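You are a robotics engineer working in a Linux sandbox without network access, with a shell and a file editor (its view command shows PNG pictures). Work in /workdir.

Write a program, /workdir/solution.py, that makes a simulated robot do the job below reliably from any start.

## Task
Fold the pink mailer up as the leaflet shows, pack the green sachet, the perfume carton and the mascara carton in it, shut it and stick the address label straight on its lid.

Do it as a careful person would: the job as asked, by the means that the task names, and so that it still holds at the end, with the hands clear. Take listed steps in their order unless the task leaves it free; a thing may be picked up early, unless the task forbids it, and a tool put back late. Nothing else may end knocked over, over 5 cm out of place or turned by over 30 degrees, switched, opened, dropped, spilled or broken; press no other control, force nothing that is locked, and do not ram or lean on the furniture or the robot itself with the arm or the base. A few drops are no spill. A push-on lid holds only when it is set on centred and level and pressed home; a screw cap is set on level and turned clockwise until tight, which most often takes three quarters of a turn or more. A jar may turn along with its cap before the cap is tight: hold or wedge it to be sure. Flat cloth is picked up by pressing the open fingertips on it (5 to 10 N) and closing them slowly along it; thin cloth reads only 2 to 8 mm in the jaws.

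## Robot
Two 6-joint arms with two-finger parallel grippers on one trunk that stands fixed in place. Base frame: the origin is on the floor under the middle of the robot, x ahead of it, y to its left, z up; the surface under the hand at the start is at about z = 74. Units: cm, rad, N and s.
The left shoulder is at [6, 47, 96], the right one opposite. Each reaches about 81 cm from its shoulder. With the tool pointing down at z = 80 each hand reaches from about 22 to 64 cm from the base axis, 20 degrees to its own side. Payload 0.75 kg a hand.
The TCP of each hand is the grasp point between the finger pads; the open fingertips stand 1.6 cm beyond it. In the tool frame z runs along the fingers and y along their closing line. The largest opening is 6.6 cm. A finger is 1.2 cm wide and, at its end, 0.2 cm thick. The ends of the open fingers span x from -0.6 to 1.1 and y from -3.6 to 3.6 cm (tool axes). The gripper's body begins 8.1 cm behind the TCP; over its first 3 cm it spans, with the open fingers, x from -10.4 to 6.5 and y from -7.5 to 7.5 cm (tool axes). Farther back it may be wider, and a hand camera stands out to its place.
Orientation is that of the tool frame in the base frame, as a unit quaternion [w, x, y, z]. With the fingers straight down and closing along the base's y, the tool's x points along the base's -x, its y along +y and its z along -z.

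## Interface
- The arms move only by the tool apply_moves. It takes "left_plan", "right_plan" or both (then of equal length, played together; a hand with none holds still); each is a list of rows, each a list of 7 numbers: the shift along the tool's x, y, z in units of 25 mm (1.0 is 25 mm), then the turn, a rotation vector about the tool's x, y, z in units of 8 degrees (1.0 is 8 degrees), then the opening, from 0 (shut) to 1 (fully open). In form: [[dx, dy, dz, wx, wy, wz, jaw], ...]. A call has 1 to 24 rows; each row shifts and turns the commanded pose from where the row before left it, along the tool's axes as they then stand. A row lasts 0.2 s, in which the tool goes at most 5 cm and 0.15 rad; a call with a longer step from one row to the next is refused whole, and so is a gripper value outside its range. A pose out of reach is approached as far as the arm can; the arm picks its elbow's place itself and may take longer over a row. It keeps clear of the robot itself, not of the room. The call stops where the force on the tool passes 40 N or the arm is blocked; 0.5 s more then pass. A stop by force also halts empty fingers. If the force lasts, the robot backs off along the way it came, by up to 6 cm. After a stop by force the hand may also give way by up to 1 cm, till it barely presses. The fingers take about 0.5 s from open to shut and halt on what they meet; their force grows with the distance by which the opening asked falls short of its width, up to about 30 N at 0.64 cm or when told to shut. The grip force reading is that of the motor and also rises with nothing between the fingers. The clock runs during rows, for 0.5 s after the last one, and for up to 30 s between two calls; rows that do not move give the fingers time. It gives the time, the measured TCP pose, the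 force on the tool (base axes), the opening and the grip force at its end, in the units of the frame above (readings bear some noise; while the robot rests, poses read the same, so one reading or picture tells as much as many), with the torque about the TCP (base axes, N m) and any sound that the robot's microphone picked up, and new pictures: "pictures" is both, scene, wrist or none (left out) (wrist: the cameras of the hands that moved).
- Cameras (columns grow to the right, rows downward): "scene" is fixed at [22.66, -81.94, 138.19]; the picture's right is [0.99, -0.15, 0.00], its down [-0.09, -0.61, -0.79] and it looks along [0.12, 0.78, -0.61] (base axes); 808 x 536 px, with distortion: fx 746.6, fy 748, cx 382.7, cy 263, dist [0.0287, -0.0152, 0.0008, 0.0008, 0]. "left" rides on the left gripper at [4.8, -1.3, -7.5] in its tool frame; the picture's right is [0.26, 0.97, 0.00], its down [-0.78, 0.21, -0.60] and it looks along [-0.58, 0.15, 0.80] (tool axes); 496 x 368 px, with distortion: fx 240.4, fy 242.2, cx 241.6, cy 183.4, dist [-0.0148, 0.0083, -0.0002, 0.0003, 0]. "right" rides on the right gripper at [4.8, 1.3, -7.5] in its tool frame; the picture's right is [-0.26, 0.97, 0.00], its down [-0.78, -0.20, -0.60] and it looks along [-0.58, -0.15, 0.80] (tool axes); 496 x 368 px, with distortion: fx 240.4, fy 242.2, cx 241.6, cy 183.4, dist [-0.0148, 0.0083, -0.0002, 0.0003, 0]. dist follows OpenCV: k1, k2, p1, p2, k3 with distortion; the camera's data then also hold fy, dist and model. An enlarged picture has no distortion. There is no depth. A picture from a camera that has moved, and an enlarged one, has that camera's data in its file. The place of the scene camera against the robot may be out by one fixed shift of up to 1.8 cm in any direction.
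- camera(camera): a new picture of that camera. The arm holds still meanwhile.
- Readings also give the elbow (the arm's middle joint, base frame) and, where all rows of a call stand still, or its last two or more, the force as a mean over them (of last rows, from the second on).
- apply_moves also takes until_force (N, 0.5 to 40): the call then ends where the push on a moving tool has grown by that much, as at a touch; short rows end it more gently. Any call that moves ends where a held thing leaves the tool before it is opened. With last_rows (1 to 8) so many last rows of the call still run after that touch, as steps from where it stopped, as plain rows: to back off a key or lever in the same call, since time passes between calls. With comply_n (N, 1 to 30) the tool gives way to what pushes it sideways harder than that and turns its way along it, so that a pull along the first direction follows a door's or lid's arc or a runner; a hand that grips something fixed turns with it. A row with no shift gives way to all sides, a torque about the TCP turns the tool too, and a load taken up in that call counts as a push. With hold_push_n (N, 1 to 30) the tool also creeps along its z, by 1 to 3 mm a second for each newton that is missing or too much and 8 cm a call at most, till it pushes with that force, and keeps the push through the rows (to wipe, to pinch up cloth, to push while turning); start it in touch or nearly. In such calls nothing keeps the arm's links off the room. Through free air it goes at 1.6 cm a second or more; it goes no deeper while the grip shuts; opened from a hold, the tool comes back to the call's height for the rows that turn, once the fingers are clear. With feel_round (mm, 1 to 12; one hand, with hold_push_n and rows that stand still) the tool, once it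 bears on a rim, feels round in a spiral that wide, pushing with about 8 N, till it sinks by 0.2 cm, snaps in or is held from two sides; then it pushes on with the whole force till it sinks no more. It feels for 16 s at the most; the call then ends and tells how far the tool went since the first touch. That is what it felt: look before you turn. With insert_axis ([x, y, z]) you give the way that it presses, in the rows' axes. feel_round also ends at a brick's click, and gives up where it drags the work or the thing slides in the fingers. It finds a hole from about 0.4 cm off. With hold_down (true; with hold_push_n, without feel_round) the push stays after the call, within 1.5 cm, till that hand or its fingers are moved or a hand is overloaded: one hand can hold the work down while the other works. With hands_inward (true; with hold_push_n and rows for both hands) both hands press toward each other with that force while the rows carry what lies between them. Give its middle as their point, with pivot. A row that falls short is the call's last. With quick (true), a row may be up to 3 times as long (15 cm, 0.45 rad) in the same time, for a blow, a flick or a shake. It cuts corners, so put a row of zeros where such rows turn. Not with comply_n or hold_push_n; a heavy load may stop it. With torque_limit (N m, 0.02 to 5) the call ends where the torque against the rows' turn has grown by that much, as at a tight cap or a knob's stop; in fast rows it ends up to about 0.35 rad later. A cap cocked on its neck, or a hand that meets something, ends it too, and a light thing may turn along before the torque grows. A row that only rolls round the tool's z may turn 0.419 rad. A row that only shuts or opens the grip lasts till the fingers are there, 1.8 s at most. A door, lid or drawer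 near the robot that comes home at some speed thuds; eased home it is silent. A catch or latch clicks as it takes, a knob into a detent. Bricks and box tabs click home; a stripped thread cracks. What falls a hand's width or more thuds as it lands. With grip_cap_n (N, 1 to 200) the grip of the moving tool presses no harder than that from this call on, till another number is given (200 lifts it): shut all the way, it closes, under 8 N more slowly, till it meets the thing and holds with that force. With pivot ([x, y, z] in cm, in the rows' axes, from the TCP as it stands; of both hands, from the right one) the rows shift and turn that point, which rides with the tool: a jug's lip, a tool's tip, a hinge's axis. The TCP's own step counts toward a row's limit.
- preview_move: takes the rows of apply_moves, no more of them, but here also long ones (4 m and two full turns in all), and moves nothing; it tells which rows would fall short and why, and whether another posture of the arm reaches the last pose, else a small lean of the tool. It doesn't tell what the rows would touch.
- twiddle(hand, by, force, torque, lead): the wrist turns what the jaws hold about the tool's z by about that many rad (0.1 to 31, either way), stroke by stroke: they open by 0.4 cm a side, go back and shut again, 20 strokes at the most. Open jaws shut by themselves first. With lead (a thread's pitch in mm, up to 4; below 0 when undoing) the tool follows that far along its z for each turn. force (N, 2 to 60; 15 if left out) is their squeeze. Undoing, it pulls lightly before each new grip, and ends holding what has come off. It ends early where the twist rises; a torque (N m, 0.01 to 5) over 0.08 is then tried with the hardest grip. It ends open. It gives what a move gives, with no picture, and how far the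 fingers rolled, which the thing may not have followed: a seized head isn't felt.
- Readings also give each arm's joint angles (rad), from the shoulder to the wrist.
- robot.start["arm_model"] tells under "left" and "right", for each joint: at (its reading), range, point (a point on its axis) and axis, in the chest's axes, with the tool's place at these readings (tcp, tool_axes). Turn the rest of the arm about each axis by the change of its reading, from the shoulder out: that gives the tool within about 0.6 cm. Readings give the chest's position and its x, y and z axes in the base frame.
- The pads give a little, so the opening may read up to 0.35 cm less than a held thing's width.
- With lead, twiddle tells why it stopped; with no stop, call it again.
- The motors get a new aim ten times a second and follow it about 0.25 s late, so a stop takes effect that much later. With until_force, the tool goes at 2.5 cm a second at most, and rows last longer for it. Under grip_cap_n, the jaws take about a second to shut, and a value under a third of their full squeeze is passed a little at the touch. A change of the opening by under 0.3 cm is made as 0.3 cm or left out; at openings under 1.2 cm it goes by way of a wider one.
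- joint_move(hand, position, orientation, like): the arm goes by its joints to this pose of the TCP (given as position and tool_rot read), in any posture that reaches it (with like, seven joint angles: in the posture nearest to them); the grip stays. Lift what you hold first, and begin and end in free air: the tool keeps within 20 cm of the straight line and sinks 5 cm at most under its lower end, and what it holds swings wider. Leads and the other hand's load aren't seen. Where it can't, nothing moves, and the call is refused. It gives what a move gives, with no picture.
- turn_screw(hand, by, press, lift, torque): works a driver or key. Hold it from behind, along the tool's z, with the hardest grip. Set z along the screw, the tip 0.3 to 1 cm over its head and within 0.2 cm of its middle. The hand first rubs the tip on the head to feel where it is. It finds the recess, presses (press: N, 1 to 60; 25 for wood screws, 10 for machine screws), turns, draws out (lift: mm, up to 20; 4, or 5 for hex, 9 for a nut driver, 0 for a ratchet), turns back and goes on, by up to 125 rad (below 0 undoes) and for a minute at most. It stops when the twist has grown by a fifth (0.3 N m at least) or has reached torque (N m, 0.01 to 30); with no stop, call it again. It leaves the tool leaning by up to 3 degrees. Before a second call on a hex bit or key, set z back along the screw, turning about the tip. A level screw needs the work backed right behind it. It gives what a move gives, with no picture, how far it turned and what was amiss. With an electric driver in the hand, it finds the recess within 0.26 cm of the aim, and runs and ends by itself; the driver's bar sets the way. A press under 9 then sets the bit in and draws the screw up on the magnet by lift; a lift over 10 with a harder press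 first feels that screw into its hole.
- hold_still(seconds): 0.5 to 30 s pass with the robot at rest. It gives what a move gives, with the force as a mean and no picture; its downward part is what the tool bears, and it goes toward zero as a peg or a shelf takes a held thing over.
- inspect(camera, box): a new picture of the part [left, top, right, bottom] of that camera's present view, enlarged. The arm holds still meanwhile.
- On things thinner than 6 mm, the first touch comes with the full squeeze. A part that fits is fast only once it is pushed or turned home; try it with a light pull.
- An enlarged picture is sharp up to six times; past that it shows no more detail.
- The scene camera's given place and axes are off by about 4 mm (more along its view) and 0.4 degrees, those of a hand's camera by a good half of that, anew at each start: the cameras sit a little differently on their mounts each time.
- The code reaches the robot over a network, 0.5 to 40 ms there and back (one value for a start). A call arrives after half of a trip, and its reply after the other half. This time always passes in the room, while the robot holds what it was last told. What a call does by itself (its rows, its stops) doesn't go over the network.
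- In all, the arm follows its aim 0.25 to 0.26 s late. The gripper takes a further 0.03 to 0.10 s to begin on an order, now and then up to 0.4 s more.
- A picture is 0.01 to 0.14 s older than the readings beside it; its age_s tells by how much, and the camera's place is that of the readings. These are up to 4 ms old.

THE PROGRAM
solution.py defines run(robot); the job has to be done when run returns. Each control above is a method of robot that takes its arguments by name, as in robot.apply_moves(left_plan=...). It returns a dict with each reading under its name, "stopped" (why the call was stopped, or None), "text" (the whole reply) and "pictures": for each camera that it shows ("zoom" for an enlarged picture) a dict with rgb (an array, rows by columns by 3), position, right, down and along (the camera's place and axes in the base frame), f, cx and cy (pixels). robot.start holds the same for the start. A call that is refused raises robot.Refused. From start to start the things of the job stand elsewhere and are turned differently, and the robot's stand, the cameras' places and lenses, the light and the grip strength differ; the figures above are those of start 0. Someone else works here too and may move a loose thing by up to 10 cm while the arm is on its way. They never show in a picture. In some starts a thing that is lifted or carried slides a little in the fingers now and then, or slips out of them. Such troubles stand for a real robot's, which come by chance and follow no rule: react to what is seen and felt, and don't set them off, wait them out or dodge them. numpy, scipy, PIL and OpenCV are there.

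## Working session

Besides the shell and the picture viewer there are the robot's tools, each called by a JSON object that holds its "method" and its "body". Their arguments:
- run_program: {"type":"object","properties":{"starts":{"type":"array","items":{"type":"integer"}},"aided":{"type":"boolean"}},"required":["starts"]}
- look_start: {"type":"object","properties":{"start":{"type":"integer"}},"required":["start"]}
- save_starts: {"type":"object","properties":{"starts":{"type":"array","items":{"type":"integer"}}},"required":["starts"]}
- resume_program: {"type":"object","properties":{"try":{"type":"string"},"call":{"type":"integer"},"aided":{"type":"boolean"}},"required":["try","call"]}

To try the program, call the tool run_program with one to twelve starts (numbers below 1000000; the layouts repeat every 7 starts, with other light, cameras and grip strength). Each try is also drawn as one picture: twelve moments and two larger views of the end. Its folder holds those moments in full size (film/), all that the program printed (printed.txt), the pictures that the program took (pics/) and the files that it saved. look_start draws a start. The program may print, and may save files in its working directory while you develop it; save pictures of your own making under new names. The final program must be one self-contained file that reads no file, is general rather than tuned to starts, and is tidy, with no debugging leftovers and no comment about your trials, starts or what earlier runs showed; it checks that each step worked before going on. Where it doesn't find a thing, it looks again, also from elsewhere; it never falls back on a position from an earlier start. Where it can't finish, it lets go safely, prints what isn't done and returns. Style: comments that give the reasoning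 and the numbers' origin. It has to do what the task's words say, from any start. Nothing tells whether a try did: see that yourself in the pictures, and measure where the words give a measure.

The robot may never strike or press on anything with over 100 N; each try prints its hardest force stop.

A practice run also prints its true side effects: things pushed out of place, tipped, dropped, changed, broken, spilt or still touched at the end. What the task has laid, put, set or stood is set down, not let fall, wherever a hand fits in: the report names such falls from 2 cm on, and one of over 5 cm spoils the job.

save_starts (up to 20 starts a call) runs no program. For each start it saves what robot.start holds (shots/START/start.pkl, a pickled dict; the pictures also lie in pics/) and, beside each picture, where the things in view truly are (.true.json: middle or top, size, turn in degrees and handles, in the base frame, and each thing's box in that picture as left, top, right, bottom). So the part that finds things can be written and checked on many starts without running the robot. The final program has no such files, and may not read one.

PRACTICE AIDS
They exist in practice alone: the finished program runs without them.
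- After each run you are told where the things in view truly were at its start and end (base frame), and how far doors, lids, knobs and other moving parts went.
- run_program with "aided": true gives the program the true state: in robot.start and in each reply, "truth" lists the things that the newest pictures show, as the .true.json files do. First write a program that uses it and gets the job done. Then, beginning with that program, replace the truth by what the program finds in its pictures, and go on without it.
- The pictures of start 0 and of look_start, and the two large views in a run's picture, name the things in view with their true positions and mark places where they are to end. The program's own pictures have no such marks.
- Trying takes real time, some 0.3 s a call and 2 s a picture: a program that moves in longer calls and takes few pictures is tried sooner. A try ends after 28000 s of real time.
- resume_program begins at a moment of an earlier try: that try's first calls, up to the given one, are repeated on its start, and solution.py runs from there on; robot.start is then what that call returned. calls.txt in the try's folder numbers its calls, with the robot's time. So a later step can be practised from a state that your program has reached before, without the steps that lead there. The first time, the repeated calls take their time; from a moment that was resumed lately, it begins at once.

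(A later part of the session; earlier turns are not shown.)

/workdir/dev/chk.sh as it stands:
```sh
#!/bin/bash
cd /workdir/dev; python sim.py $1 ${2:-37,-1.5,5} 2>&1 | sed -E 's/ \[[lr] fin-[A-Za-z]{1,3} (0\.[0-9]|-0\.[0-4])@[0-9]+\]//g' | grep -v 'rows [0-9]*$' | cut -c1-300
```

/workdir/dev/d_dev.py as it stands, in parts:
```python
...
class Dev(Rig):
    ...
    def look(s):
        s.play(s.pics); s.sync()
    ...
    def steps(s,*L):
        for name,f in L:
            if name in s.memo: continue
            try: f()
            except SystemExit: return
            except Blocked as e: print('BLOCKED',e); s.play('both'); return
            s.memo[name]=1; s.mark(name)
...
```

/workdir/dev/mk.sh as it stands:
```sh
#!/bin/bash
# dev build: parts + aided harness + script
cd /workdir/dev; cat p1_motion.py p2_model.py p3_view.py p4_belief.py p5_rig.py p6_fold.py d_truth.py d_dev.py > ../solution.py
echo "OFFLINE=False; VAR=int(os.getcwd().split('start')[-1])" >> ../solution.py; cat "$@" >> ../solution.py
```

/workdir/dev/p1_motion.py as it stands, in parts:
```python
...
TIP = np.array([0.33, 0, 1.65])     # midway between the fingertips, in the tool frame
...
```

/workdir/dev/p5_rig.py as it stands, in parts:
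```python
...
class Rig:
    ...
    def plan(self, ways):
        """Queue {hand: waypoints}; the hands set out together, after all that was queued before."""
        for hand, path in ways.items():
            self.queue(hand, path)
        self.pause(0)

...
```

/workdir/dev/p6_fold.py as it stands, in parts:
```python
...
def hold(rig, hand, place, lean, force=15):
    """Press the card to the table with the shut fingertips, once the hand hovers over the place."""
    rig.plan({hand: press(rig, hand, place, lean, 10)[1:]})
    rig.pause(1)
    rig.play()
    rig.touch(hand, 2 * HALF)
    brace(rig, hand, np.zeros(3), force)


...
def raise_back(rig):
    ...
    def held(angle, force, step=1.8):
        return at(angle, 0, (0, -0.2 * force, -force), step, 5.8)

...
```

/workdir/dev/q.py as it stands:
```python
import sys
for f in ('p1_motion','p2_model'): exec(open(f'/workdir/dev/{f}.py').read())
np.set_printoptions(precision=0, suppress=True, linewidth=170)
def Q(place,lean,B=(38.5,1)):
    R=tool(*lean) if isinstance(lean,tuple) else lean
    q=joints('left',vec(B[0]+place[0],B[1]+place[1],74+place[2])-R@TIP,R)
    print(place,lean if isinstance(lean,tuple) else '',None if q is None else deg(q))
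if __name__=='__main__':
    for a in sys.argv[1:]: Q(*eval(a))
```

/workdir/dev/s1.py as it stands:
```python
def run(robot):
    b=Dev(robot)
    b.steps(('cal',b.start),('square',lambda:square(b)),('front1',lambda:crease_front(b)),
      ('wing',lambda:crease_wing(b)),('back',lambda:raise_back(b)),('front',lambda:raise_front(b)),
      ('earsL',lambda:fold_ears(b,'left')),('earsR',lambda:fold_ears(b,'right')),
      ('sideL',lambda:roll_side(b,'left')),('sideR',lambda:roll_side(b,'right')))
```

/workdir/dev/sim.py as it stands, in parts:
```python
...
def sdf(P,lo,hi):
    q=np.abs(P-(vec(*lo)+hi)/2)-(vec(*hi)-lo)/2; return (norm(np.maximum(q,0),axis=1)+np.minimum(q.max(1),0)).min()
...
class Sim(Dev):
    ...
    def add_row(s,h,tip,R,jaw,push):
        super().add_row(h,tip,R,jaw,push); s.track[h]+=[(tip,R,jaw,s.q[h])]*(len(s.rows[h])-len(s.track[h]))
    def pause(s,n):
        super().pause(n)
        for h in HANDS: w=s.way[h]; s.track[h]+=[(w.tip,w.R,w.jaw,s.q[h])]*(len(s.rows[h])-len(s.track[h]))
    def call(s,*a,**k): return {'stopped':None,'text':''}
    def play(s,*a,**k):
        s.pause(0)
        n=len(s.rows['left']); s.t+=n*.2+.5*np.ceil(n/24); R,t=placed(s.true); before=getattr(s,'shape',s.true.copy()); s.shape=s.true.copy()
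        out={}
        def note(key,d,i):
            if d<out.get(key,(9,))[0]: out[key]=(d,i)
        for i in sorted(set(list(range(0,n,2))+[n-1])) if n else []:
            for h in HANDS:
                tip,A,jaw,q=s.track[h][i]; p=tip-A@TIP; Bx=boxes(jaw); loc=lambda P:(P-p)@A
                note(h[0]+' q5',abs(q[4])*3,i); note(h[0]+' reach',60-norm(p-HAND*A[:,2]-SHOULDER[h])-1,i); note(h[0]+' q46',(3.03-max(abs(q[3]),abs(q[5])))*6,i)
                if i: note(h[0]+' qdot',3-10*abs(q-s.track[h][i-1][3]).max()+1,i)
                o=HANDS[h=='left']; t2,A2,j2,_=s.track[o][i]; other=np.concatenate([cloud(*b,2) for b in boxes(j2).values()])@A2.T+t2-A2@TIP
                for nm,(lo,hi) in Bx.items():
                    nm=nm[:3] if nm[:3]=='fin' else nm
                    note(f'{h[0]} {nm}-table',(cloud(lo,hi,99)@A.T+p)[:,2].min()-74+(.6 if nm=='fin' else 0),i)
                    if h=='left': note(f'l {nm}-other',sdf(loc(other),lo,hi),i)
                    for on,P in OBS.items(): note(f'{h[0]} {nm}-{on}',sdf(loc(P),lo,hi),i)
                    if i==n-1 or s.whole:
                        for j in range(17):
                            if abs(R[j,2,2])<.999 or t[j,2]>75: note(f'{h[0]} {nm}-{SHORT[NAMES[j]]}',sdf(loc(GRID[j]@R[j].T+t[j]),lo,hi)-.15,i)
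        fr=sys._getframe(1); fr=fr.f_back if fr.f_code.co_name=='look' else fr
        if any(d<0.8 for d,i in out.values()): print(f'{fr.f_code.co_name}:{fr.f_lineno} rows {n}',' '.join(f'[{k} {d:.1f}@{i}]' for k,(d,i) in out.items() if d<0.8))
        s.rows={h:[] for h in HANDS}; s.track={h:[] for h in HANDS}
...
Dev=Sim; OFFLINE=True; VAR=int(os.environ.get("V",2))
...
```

```bash
cd /workdir/dev; python - <<'EOF'
s=open('p6_fold.py').read()
s=s.replace("""        rig.play()
    rig.look()
    rig.call("hold_still", seconds=6)
    rig.plan({hand: [held(""","""        rig.play()
    rig.call("hold_still", seconds=6)
    rig.plan({hand: [held(""")
open('p6_fold.py','w').write(s)
s=open('sim.py').read()
s=s.replace("s.track[h]+=[(tip,R,jaw,s.q[h])]","s.track[h]+=[(tip,R,jaw,s.q[h],s.command[h])]").replace("s.track[h]+=[(w.tip,w.R,w.jaw,s.q[h])]","s.track[h]+=[(w.tip,w.R,w.jaw,s.q[h],s.command[h])]")
s=s.replace("tip,A,jaw,q=s.track[h][i]","tip,A,jaw,q,C=s.track[h][i]").replace("t2,A2,j2,_=s.track[o][i]; other=","t2,A2,j2,_,C2=s.track[o][i]; other=")
s=s.replace("                for nm,(lo,hi) in Bx.items():","                oc=((other-t2+A2@TIP)@A2@C2[1].T+C2[0]-C[0])@C[1]\n                for nm,(lo,hi) in Bx.items():")
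s=s.replace("if h=='left': note(f'l {nm}-other',sdf(loc(other),lo,hi),i)","if h=='left': note(f'l {nm}-other',sdf(loc(other),lo,hi),i); note(f'l {nm}-cmd',sdf(oc,lo,hi)-.5,i)")
open('sim.py','w').write(s)
EOF
./chk.sh s1.py | grep -E 'cmd|==' ; cat > s3.py <<'EOF'
def run(robot):
    b=Dev(robot); P=b.play
    def play(*a,**k):
        if b.n>=22 and b.n<34: k['chunk']=2; a=('both',)
        P(*a,**k)
    b.play=play
    b.steps(('back',lambda:raise_back(b)))
EOF
./mk.sh s3.py; python q.py "(3.5,-3,0),(90,42,90)" "(17,3,0),(80,40,90)" "(-2,-3,0),(10,45,-90)"
```

```text
== cal t 4
== square t 9
pry:107 rows 16 [l rail-cmd -1.0@4] [l brkt-cmd -0.4@8] [l fin-cmd -1.3@4]
== front1 t 21
== wing t 33
raise_back:187 rows 10 [l rail-cmd 0.8@2] [l rail-Lw 0.6@0] [l fin-Lw -1.2@0]
== back t 58
pry:107 rows 24 [l brkt-cmd 0.1@6]
raise_front:223 rows 5 [l brkt-cmd 0.6@4]
== front t 76
== earsL t 99
== earsR t 120
== sideL t 161
== sideR t 202
(3.5, -3, 0) (90, 42, 90) [-44.  52.  78. -62.  33.   5.]
(17, 3, 0) (80, 40, 90) [-32.  62.  56. -45.  42. -12.]
(-2, -3, 0) (10, 45, -90) [-72.  52.  81.  65.  43. -21.]
```

{"method": "resume_program", "body": {"try": "029_start1", "call": 18, "aided": true}}

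```text
start 1: the program ran to its end; ended at 82 s after 21 calls; force stops 0; side effects: none; picture: runs/030_start1/film.png
truly, at the start (base frame, cm): pink mailer middle [35.0, -4.4, 74.1], turned -60.0 degrees; green sachet middle [48.2, -32.6, 78.4], turned -91.0 degrees; pink mailer inside top [35.4, -4.2, 74.3], turned -60.0 degrees; perfume carton middle [40.7, -32.4, 77.2], turned -89.0 degrees; mascara carton middle [33.2, -32.3, 77.2], turned -83.0 degrees; address label middle [39.2, 38.8, 81.5], turned -110.0 degrees; sample block middle [40.2, -32.4, 75.2], turned -91.0 degrees; pink mailer left outer wall middle [28.8, 6.4, 74.1], turned to -0.0 degrees (shut 90.0, open 0.0); pink mailer right inner wall middle [44.7, -21.3, 74.1], turned to 0.0 degrees (shut 90.0, open 0.0); pink mailer left back ear middle [36.9, 9.9, 74.1], turned to 0.0 degrees (shut 90.0, open 0.0); pink mailer right wall top middle [43.0, -18.3, 74.1], turned to 0.0 degrees (shut 90.0, open 0.0); pink mailer back wall middle [42.7, 0.0, 74.1], turned to -0.0 degrees (shut 90.0, open 0.0); pink mailer right front ear middle [33.2, -18.7, 74.1], turned to -0.0 degrees (shut 90.0, open 0.0); pink mailer left wall top middle [27.1, 9.5, 74.1], turned to 0.0 degrees (shut 90.0, open 0.0); pink mailer right outer wall middle [41.3, -15.3, 74.1], turned to -0.0 degrees (shut 90.0, open 0.0); pink mailer left front ear middle [21.8, 1.3, 74.1], turned to -0.0 degrees (shut 90.0, open 0.0)
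truly, at the end (base frame, cm): pink mailer middle [36.5, -1.8, 74.1], turned -95.0 degrees; green sachet middle [48.2, -32.6, 78.4], turned -91.0 degrees; pink mailer inside top [36.9, -1.9, 74.3], turned -95.0 degrees; perfume carton middle [40.7, -32.4, 77.2], turned -89.0 degrees; mascara carton middle [33.2, -32.3, 77.2], turned -83.0 degrees; address label middle [39.2, 38.8, 81.5], turned -110.0 degrees; pink mailer right wall top middle [35.2, -17.8, 74.2], turned to 0.5 degrees (shut 90.0, open 0.0); pink mailer right inner wall middle [34.9, -21.2, 74.3], turned to 0.7 degrees (shut 90.0, open 0.0); pink mailer right outer wall middle [35.5, -14.3, 74.2], turned to 0.6 degrees (shut 90.0, open 0.0); pink mailer right front ear middle [26.9, -12.6, 74.7], turned to 0.0 degrees (shut 90.0, open 0.0); pink mailer left lid wing middle [45.5, 7.9, 85.7], turned to 11.6 degrees (shut 90.0, open 0.0); pink mailer right back ear middle [42.0, -13.8, 77.1], turned to -1.2 degrees (shut 90.0, open 0.0); pink mailer right lid wing middle [44.1, -13.1, 85.6], turned to 0.2 degrees (shut 90.0, open 0.0); sample block middle [40.2, -32.4, 75.2], turned -91.0 degrees; pink mailer left back ear middle [43.9, 9.1, 77.1], turned to -1.2 degrees (shut 90.0, open 0.0); pink mailer left inner wall middle [38.2, 17.5, 74.3], turned to 0.9 degrees (shut 90.0, open 0.0)
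truly, parts that move: pink mailer left outer wall turns from 90 (shut) to 0 (open) degrees: -0 at the start, -0 to 2.8 on the way, 0.9 at the end; pink mailer right inner wall turns from 90 (shut) to 0 (open) degrees: 0 at the start, 0 to 0.9 on the way, 0.7 at the end; pink mailer left back ear turns from 90 (shut) to 0 (open) degrees: 0 at the start, -3.5 to 0.3 on the way, -1.2 at the end; pink mailer right wall top turns from 90 (shut) to 0 (open) degrees: 0 at the start, 0 to 0.7 on the way, 0.5 at the end; pink mailer back wall turns from 90 (shut) to 0 (open) degrees: -0 at the start, -0 to 127.2 on the way, 77.7 at the end; pink mailer right front ear turns from 90 (shut) to 0 (open) degrees: -0 at the start, -0 to 0.1 on the way, 0 at the end; pink mailer left wall top turns from 90 (shut) to 0 (open) degrees: 0 at the start, 0 to 0.9 on the way, 0.8 at the end; pink mailer right outer wall turns from 90 (shut) to 0 (open) degrees: -0 at the start, -0 to 0.6 on the way, 0.6 at the end
resume 0.1 wing
19 48.8 l 16.3 14.0 11.7 F 8 -2 -3 w6.6; r -1.6 -2.8 0.5 F -2 6 3 w0.0; F=11 Lw=36 | 38.0 1.1 0.6
20 52.5 l 16.4 6.5 2.8 F -7 8 5 w6.6; r -1.6 -2.8 0.3 F -2 1 25 w0.0; F=11 Lw=36 | 38.0 1.1 0.6
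21 54.4 l 11.9 6.5 9.2 F 8 -0 -6 w6.6; F=11 B=39 Lid=5 Lw=36 | 38.0 1.1 0.7
22 57.1 l -2.0 7.8 9.1 F 6 -1 -5 w6.6; F=11 B=112 Lid=5 Lw=36 | 38.0 1.1 0.6
23 58.1 l -1.9 5.4 9.2 F -3 5 3 w6.6; F=11 B=111 Lid=5 Lw=36 | 38.0 1.1 0.6
24 59.0 l -0.8 5.0 9.7 F -4 2 3 w3.4; F=11 B=113 Lid=5 Lw=34 | 38.0 1.1 0.6
25 59.9 l 0.9 5.1 10.4 F -3 2 5 w0.2; F=11 B=114 Lw=6 | 38.0 1.1 0.6
26 60.8 F=11 B=114 Lw=6 | 38.0 1.1 0.6
27 62.0 l 0.3 5.1 10.2 F 1 -1 11 w0.2; F=11 B=118 Lid=-2 Lw=5 | 38.0 1.1 0.6
28 62.7 F=11 B=118 Lid=-2 Lw=5 | 38.0 1.1 0.5
29 63.7 r -1.7 -2.8 0.3 F 5 -12 -4 w0.0; F=11 B=118 Lid=-2 Lw=5 | 37.9 1.0 0.6
30 64.6 r -3.4 -1.1 2.4 F 9 -16 -9 w0.0; F=10 B=127 Lid=2 Lo=3 Lbe=-4 | 36.2 -0.7 1.0 z75.9 t14
31 65.6 r -3.9 6.5 3.2 F 3 -6 -4 w0.0; F=10 B=104 Lid=7 | 35.6 -1.8 0.0 z74.4 t2
32 66.5 r -4.1 13.2 4.4 F 3 -5 -3 w0.0; F=10 B=104 Lid=6 | 35.6 -1.8 1.0 z74.4 t2
33 67.4 r -4.1 20.1 5.3 F 2 -4 -4 w0.0; F=10 B=104 Lid=6 | 35.6 -1.8 1.0 z74.4 t2
34 68.1 F=10 B=104 Lid=6 | 35.5 -1.8 1.0 z74.4 t2
35 69.5 l -2.1 5.9 7.3 F 2 -1 4 w0.2; F=10 B=104 Lid=6 Lw=-2 | 35.3 -1.8 0.5
36 70.7 l -3.4 5.9 6.1 F 3 -1 5 w0.2; F=10 B=104 Lid=6 Lbe=-2 | 35.5 -1.8 0.2
38 80.0 l 5.8 5.7 10.8 F -5 2 3 w0.2; F=10 B=78 Lw=11 | 36.9 -1.8 -7.0 z75.9 t10
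39 81.9 l 6.3 14.9 16.2 F 5 -3 -4 w4.6; F=10 B=78 Lw=12 | 36.5 -1.8 -4.9
== mark back call 39 t 81.9
```

```bash
cd /workdir/dev; python - <<'EOF'
import pickle,cv2,numpy as np
ims=[]
for n in (28,29,30,31):
    r=pickle.load(open(f'/workdir/runs/030_start1/pic{n:03d}.pkl','rb'))
    s=r['pictures']['scene']['rgb'][100:468,200:696,::-1]; w=r['pictures']['right']['rgb'][:,:,::-1]
    ims.append(np.vstack([s,w]))
    if n==30: print(r['text'][:1500])
cv2.imwrite('m.png',cv2.resize(np.hstack(ims),None,fx=.8,fy=.8,interpolation=cv2.INTER_AREA))
EOF
```

```text
Traceback (most recent call last):
  File "<stdin>", line 4, in <module>
FileNotFoundError: [Errno 2] No such file or directory: '/workdir/runs/030_start1/pic029.pkl'
```

View /workdir/dev/m.png

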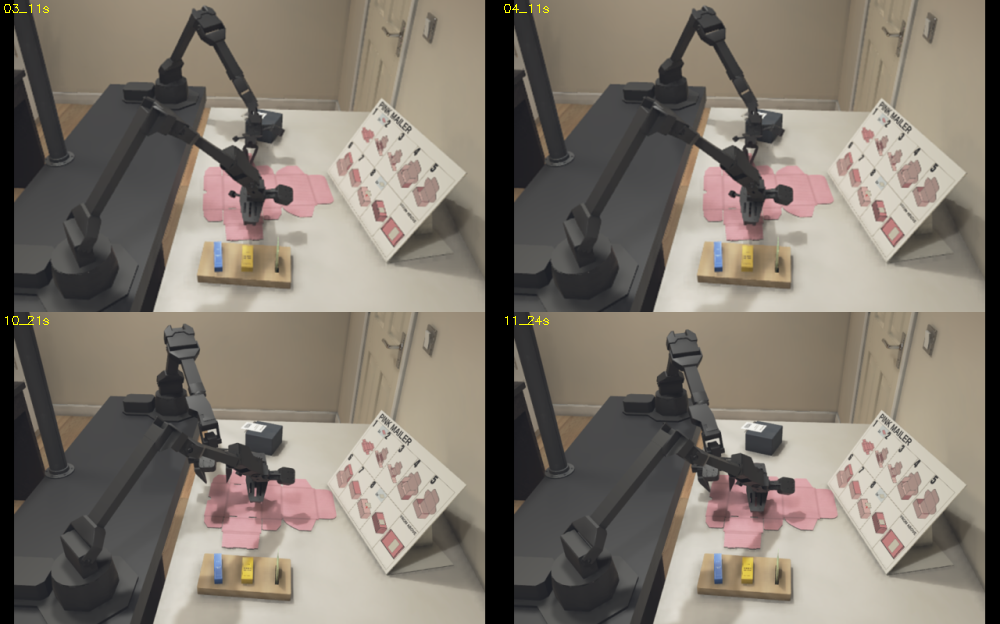

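```bash
cd /workdir; ls dev runs | head -100
```

```text
dev:
Bf.pkl
_s.py
base0.py
cal.pkl
chk.sh
d_dev.py
d_truth.py
e1.py
e2.py
e3.py
e4.py
e5.py
e6.py
exp0.py
exp1.py
kin.py
lib.py
m.png
m1.png
m2.png
mk.sh
mont.py
p1_motion.py
p2_model.py
p3_view.py
p4_belief.py
p5_rig.py
p6_fold.py
q.py
r_cal.py
rect.png
s1.py
s2.py
s3.py
sim.py
t1.py
t2.py
t3.py
t4.py
t5.py
t6.py
t7.py
t8.py
t9.py
v0.py

runs:
002_start3
003_start0
004_start3
005_start3
006_start2
007_start4
008_start2
009_start2
010_start2
011_start2
012_start2
013_start2
014_start2
015_start2
016_start2
016_start6
017_start2
017_start9
018_start2
019_start2
020_start16
020_start2
020_start9
021_start16
021_start2
021_start23
021_start9
022_start2
022_start9
023_start16
023_start2
023_start23
023_start9
024_start16
024_start2
024_start23
024_start9
025_start0
025_start5
026_start0
026_start5
027_start1
027_start2
028_start1
028_start2
029_start1
029_start2
030_start1
```

```bash
cd /workdir/dev; wc -l *.py; cat p1_motion.py p2_model.py
```

```text
    78 _s.py
    64 base0.py
    75 d_dev.py
    24 d_truth.py
    17 e1.py
    15 e2.py
    19 e3.py
    62 e4.py
     8 e5.py
    46 e6.py
    73 exp0.py
    64 exp1.py
    14 kin.py
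    32 lib.py
    11 mont.py
    99 p1_motion.py
   134 p2_model.py
    96 p3_view.py
   165 p4_belief.py
   137 p5_rig.py
   323 p6_fold.py
     9 q.py
     9 r_cal.py
     6 s1.py
     3 s2.py
     7 s3.py
    62 sim.py
    11 t1.py
    12 t2.py
    36 t3.py
    20 t4.py
    48 t5.py
    17 t6.py
    33 t7.py
    21 t8.py
     7 t9.py
    64 v0.py
  1921 total
from collections import namedtuple
from itertools import product

import numpy as np
import cv2
from scipy.spatial.transform import Rotation

HANDS = ("left", "right")
TIP = np.array([0.33, 0, 1.65])     # midway between the fingertips, in the tool frame
HALF_OPEN = 3.3     # half of the largest opening


def rotv(v):
    return cv2.Rodrigues(np.asarray(v, float))[0]


def logr(R):
    return Rotation.from_matrix(R).as_rotvec()


def rx(a):
    c, s = np.cos(a), np.sin(a)
    return np.array([[1, 0, 0], [0, c, -s], [0, s, c]])


def ry(a):
    c, s = np.cos(a), np.sin(a)
    return np.array([[c, 0, s], [0, 1, 0], [-s, 0, c]])


def rz(a):
    c, s = np.cos(a), np.sin(a)
    return np.array([[c, -s, 0], [s, c, 0], [0, 0, 1]])


rad, deg, norm = np.radians, np.degrees, np.linalg.norm
DOWN = np.diag([-1.0, 1.0, -1.0])


def vec(*a):
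    return np.array(a, float)


def tool(azimuth, tilt, roll=0):
    """Fingers lean by tilt from straight down toward azimuth. With roll 0 the hand camera hangs
    underneath and the jaws close sideways; with roll +-90 one finger is below the other."""
    return rz(-rad(azimuth)) @ ry(-rad(tilt)) @ DOWN @ rz(-rad(roll))


SHOULDER = {"left": vec(6, 47, 96), "right": vec(6, -47, 96)}
SIDE = {"left": 1, "right": -1}
UPPER, FORE, HAND = vec(5.96, 0, 30), 30.0, 19.97
WRIST_RANGE = 3.03
STIFFNESS = vec(80, 260, 185, 37, 75, 37)
LAG = vec(4, 11.5, 9.5, 3, 3, 5) * 1e-3
SAG = vec(0, 5.5, -1.5, 0, 0, 0) * 1e-3


def chain(hand, q):
    """TCP, tool axes, and each joint's point and axis, for angles counted the same way on both arms."""
    R = rz(q[0]); p = SHOULDER[hand]
    points, axes = [p, p], [R[:, 2], R[:, 1]]
    R = R @ ry(q[1]); p = p + R @ UPPER
    points.append(p); axes.append(R[:, 1])
    R = R @ ry(q[2]); p = p + FORE * R[:, 2]
    points += [p, p, p]; axes.append(R[:, 2])
    R = R @ rz(q[3]); axes.append(R[:, 1])
    R = R @ ry(q[4]); axes.append(R[:, 2])
    R = R @ rz(q[5])
    return p + HAND * R[:, 2], R, np.array(points), np.array(axes)


def joints(hand, p, R, near=None):
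    """Elbow-up inverse of chain(); None where the wrist is out of reach."""
    w = p - HAND * R[:, 2] - SHOULDER[hand]
    upper, crank = norm(UPPER), np.arctan2(UPPER[0], UPPER[2])
    c = (w @ w - upper ** 2 - FORE ** 2) / (2 * upper * FORE)
    if abs(c) > 0.995:
        return None
    bend, yaw = np.arccos(c), np.arctan2(w[1], w[0])
    lift = np.arctan2(np.hypot(w[0], w[1]), w[2]) - np.arctan2(FORE * np.sin(bend), upper + FORE * np.cos(bend)) - crank
    M = (rz(yaw) @ ry(lift + bend + crank)).T @ R
    a, b, c = np.arctan2(M[1, 2], M[0, 2]), np.arccos(np.clip(M[2, 2], -1, 1)), np.arctan2(M[2, 1], -M[2, 0])
    q = vec(yaw, lift, bend + crank, a, b, c)
    if near is not None:
        other = q + vec(0, 0, 0, np.pi, -2 * b, np.pi)
        both = [near + (x - near + np.pi) % (2 * np.pi) - np.pi for x in (q, other)]
        q = min(both, key=lambda x: norm(x - near))
    return q


def read_joints(reply, hand):
    a, s = reply[hand + "_joint angles"], -SIDE[hand]
    return vec(s * a[0], a[1], a[3], s * a[4], a[5], s * a[6])


def read_pose(reply, hand):
    w, x, y, z = reply[hand + "_tool_rot"]
    return vec(*reply[hand + "_position"]), Rotation.from_quat([x, y, z, w]).as_matrix()


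TABLE = 74.0
HALF = 0.15         # half of the card's thickness


def blank():
    """The die-cut as {name: (parent, hinge place, direction away from the hinge, outline)}.

    Flat coordinates in cm: u runs toward the lid, v to the left, from the middle of the floor.
    Every outline starts and ends on its own hinge."""
    def both(half):
        return half + [(u, -v) for u, v in half[::-1]]

    def along(half):
        return half + [(-u, v) for u, v in half[::-1]]

    panels = {
        "floor": (None, 0, (0, 0), [(-5.66, 9.31), (5.66, 9.31), (5.66, -9.31), (-5.66, -9.31)]),
        "front": ("floor", 5.66, (-1, 0), both([(-5.66, 8.98), (-11.9, 8.98)])),
        "back": ("floor", 5.66, (1, 0), both([(5.66, 8.98), (11.97, 8.98)])),
        "lid": ("back", 11.97, (1, 0), both([(11.97, 8.18), (22.8, 8.18)])),
        "flap": ("lid", 22.8, (1, 0), both([(22.8, 7.7), (26.3, 7.7), (27.3, 7.43), (28.03, 6.7), (28.3, 5.7)])),
    }
    ear = [(5.9, 8.98), (5.9, 13.75), (6.35, 14.22), (10.05, 14.22), (11.45, 11.7), (11.65, 8.98)]
    wing = [(12.1, 8.18), (12.25, 8.9), (12.6, 9.8), (13.25, 10.8), (14.2, 11.8), (15.6, 12.85), (16.75, 13.55),
            (20.15, 13.55), (22.05, 8.18)]
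    for hand, s in SIDE.items():
        for name, parent, hinge, outline in (
                ("outer", "floor", 9.31, along([(5.7, 9.31), (5.7, 15.64)])),
                ("top", hand + " outer", 15.64, along([(5.3, 15.64), (5.3, 16.33)])),
                ("inner", hand + " top", 16.33, along([(5.3, 16.33), (5.0, 22.33)])),
                ("front ear", "front", 8.98, [(-u, v) for u, v in ear]),
                ("back ear", "back", 8.98, ear),
                ("wing", "lid", 8.18, wing)):
            panels[hand + " " + name] = (parent, hinge, (0, s), [(u, s * v) for u, v in outline])
    return panels


PANELS = blank()
NAMES = list(PANELS)
INDEX = {name: i for i, name in enumerate(NAMES)}
PARENT = [INDEX.get(PANELS[n][0]) for n in NAMES]
OUTLINE = [np.c_[PANELS[n][3], np.zeros(len(PANELS[n][3]))] for n in NAMES]
AWAY = np.array([(*PANELS[n][2], 0) for n in NAMES], float)
HINGE = AWAY * np.array([PANELS[n][1] for n in NAMES])[:, None]
UP = vec(0, 0, 1)
AXIS = np.cross(AWAY, UP)
CARRIES = np.eye(len(NAMES), dtype=bool)        # CARRIES[a, b]: turning hinge a moves panel b
for _i in range(1, len(NAMES)):
    CARRIES[:, _i] |= CARRIES[:, PARENT[_i]]


def inward_sides(outline):
    """Unit normals and offsets of an outline's sides: a point p is inside where normals @ p > offsets."""
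    d = np.roll(outline, -1, 0) - outline
    n = np.cross(UP, d) / norm(d, axis=1)[:, None]
    n *= np.sign(n[0] @ (outline.mean(0) - outline[0]))
    return n, (n * outline).sum(1)


SIDES = [inward_sides(o) for o in OUTLINE]


def rim_samples(spacing=0.45):
    """Points along all rims: panel, place, outward normal and the hinge they lie on (0 for a cut edge)."""
    rows = []
    for i, outline in enumerate(OUTLINE):
        for a, b, n in zip(outline, np.roll(outline, -1, 0), SIDES[i][0]):
            count = max(1, int(norm(b - a) / spacing))
            for t in (np.arange(count) + 0.5) / count:
                p = a + (b - a) * t
                crease = [j for j in range(1, len(NAMES)) if (j == i or PARENT[j] == i)
                          and abs((p - HINGE[j]) @ AWAY[j]) < 1e-6
                          and abs(p - (OUTLINE[j][0] + OUTLINE[j][-1]) / 2).max() < norm(OUTLINE[j][0] - OUTLINE[j][-1]) / 2]
                notch = NAMES[i] == "front" and p[0] < -11 and abs(p[1]) < 1.3
                tab = NAMES[i].endswith("inner") and abs(p[1]) > 22.2 and 1.6 < abs(p[0]) < 4.3
                if not notch and not tab:
                    rows.append((i, p, -n, crease[0] if crease else 0))
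    for s in (1, -1):
        for e in (1, -1):
            for u in (2.2, 2.7, 3.2, 3.7):      # the four slots in the floor
                rows += [(0, vec(e * u, s * 8.4, 0), vec(0, s, 0), 0), (0, vec(e * u, s * 8.95, 0), vec(0, -s, 0), 0)]
            rows += [(0, vec(e * 1.8, s * 8.67, 0), vec(e, 0, 0), 0), (0, vec(e * 4.15, s * 8.67, 0), vec(-e, 0, 0), 0)]
    for a in (-0.9, -0.3, 0.3, 0.9):            # the thumb notch in the front wall
        d = vec(np.cos(a), np.sin(a), 0)
        rows.append((INDEX["front"], vec(-11.9, 0, 0) + 1.1 * d, -d, 0))
    return [np.array(column) for column in zip(*rows)]


RIM_PANEL, RIM_POINT, RIM_OUT, RIM_CREASE = rim_samples()


def placed(state):
    """Each panel's rotation and shift from flat coordinates into the base frame.

    state holds the floor's x, y, yaw, lift, two tilts, and then the sixteen fold angles (rad)."""
    R, t = np.empty((len(NAMES), 3, 3)), np.empty((len(NAMES), 3))
    R[0] = rotv((state[4], state[5], 0)) @ rz(state[2])
    t[0] = state[0], state[1], TABLE + HALF + state[3]
    for i in range(1, len(NAMES)):
        p = PARENT[i]
        R[i] = R[p] @ rotv(AXIS[i] * state[5 + i])
        t[i] = t[p] + (R[p] - R[i]) @ HINGE[i]
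    return R, t


def panel_index(hand, name):
    return INDEX[name if name in INDEX else hand + " " + name]


def locate(folds, panel, u, v, behind=0.0):
    """Where a point of the blank's left half gets to, and its panel's axes, in the mailer's frame.

    folds gives degrees by panel name. The point lies behind the card's middle plane by that much,
    toward the face that lay on the table."""
    i, p, R = panel_index("left", panel), vec(u, v, -behind), np.eye(3)
    while i:
        turn = rotv(AXIS[i] * rad(folds[NAMES[i].replace("left ", "")]))
        i, p, R = PARENT[i], HINGE[i] + turn @ (p - HINGE[i]), turn @ R
    return p + HALF * UP, R


def hidden(R, t, eye, points, own):
    """Which points another panel hides from the eye."""
    blocked = np.zeros(len(points), bool)
    for i, (n, offset) in enumerate(SIDES):
        e, p = (eye - t[i]) @ R[i], (points - t[i]) @ R[i]
        side = np.sign(e[2])
        behind = np.nonzero((p[:, 2] * side < HALF - 0.04) & (own != i))[0]
        p = p[behind]
        hit = p + (e - p) * ((side * HALF - p[:, 2]) / (e[2] - p[:, 2] + 1e-9))[:, None]
        blocked[behind[(hit @ n.T > offset + 0.01).all(1)]] = True
    return blocked
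```

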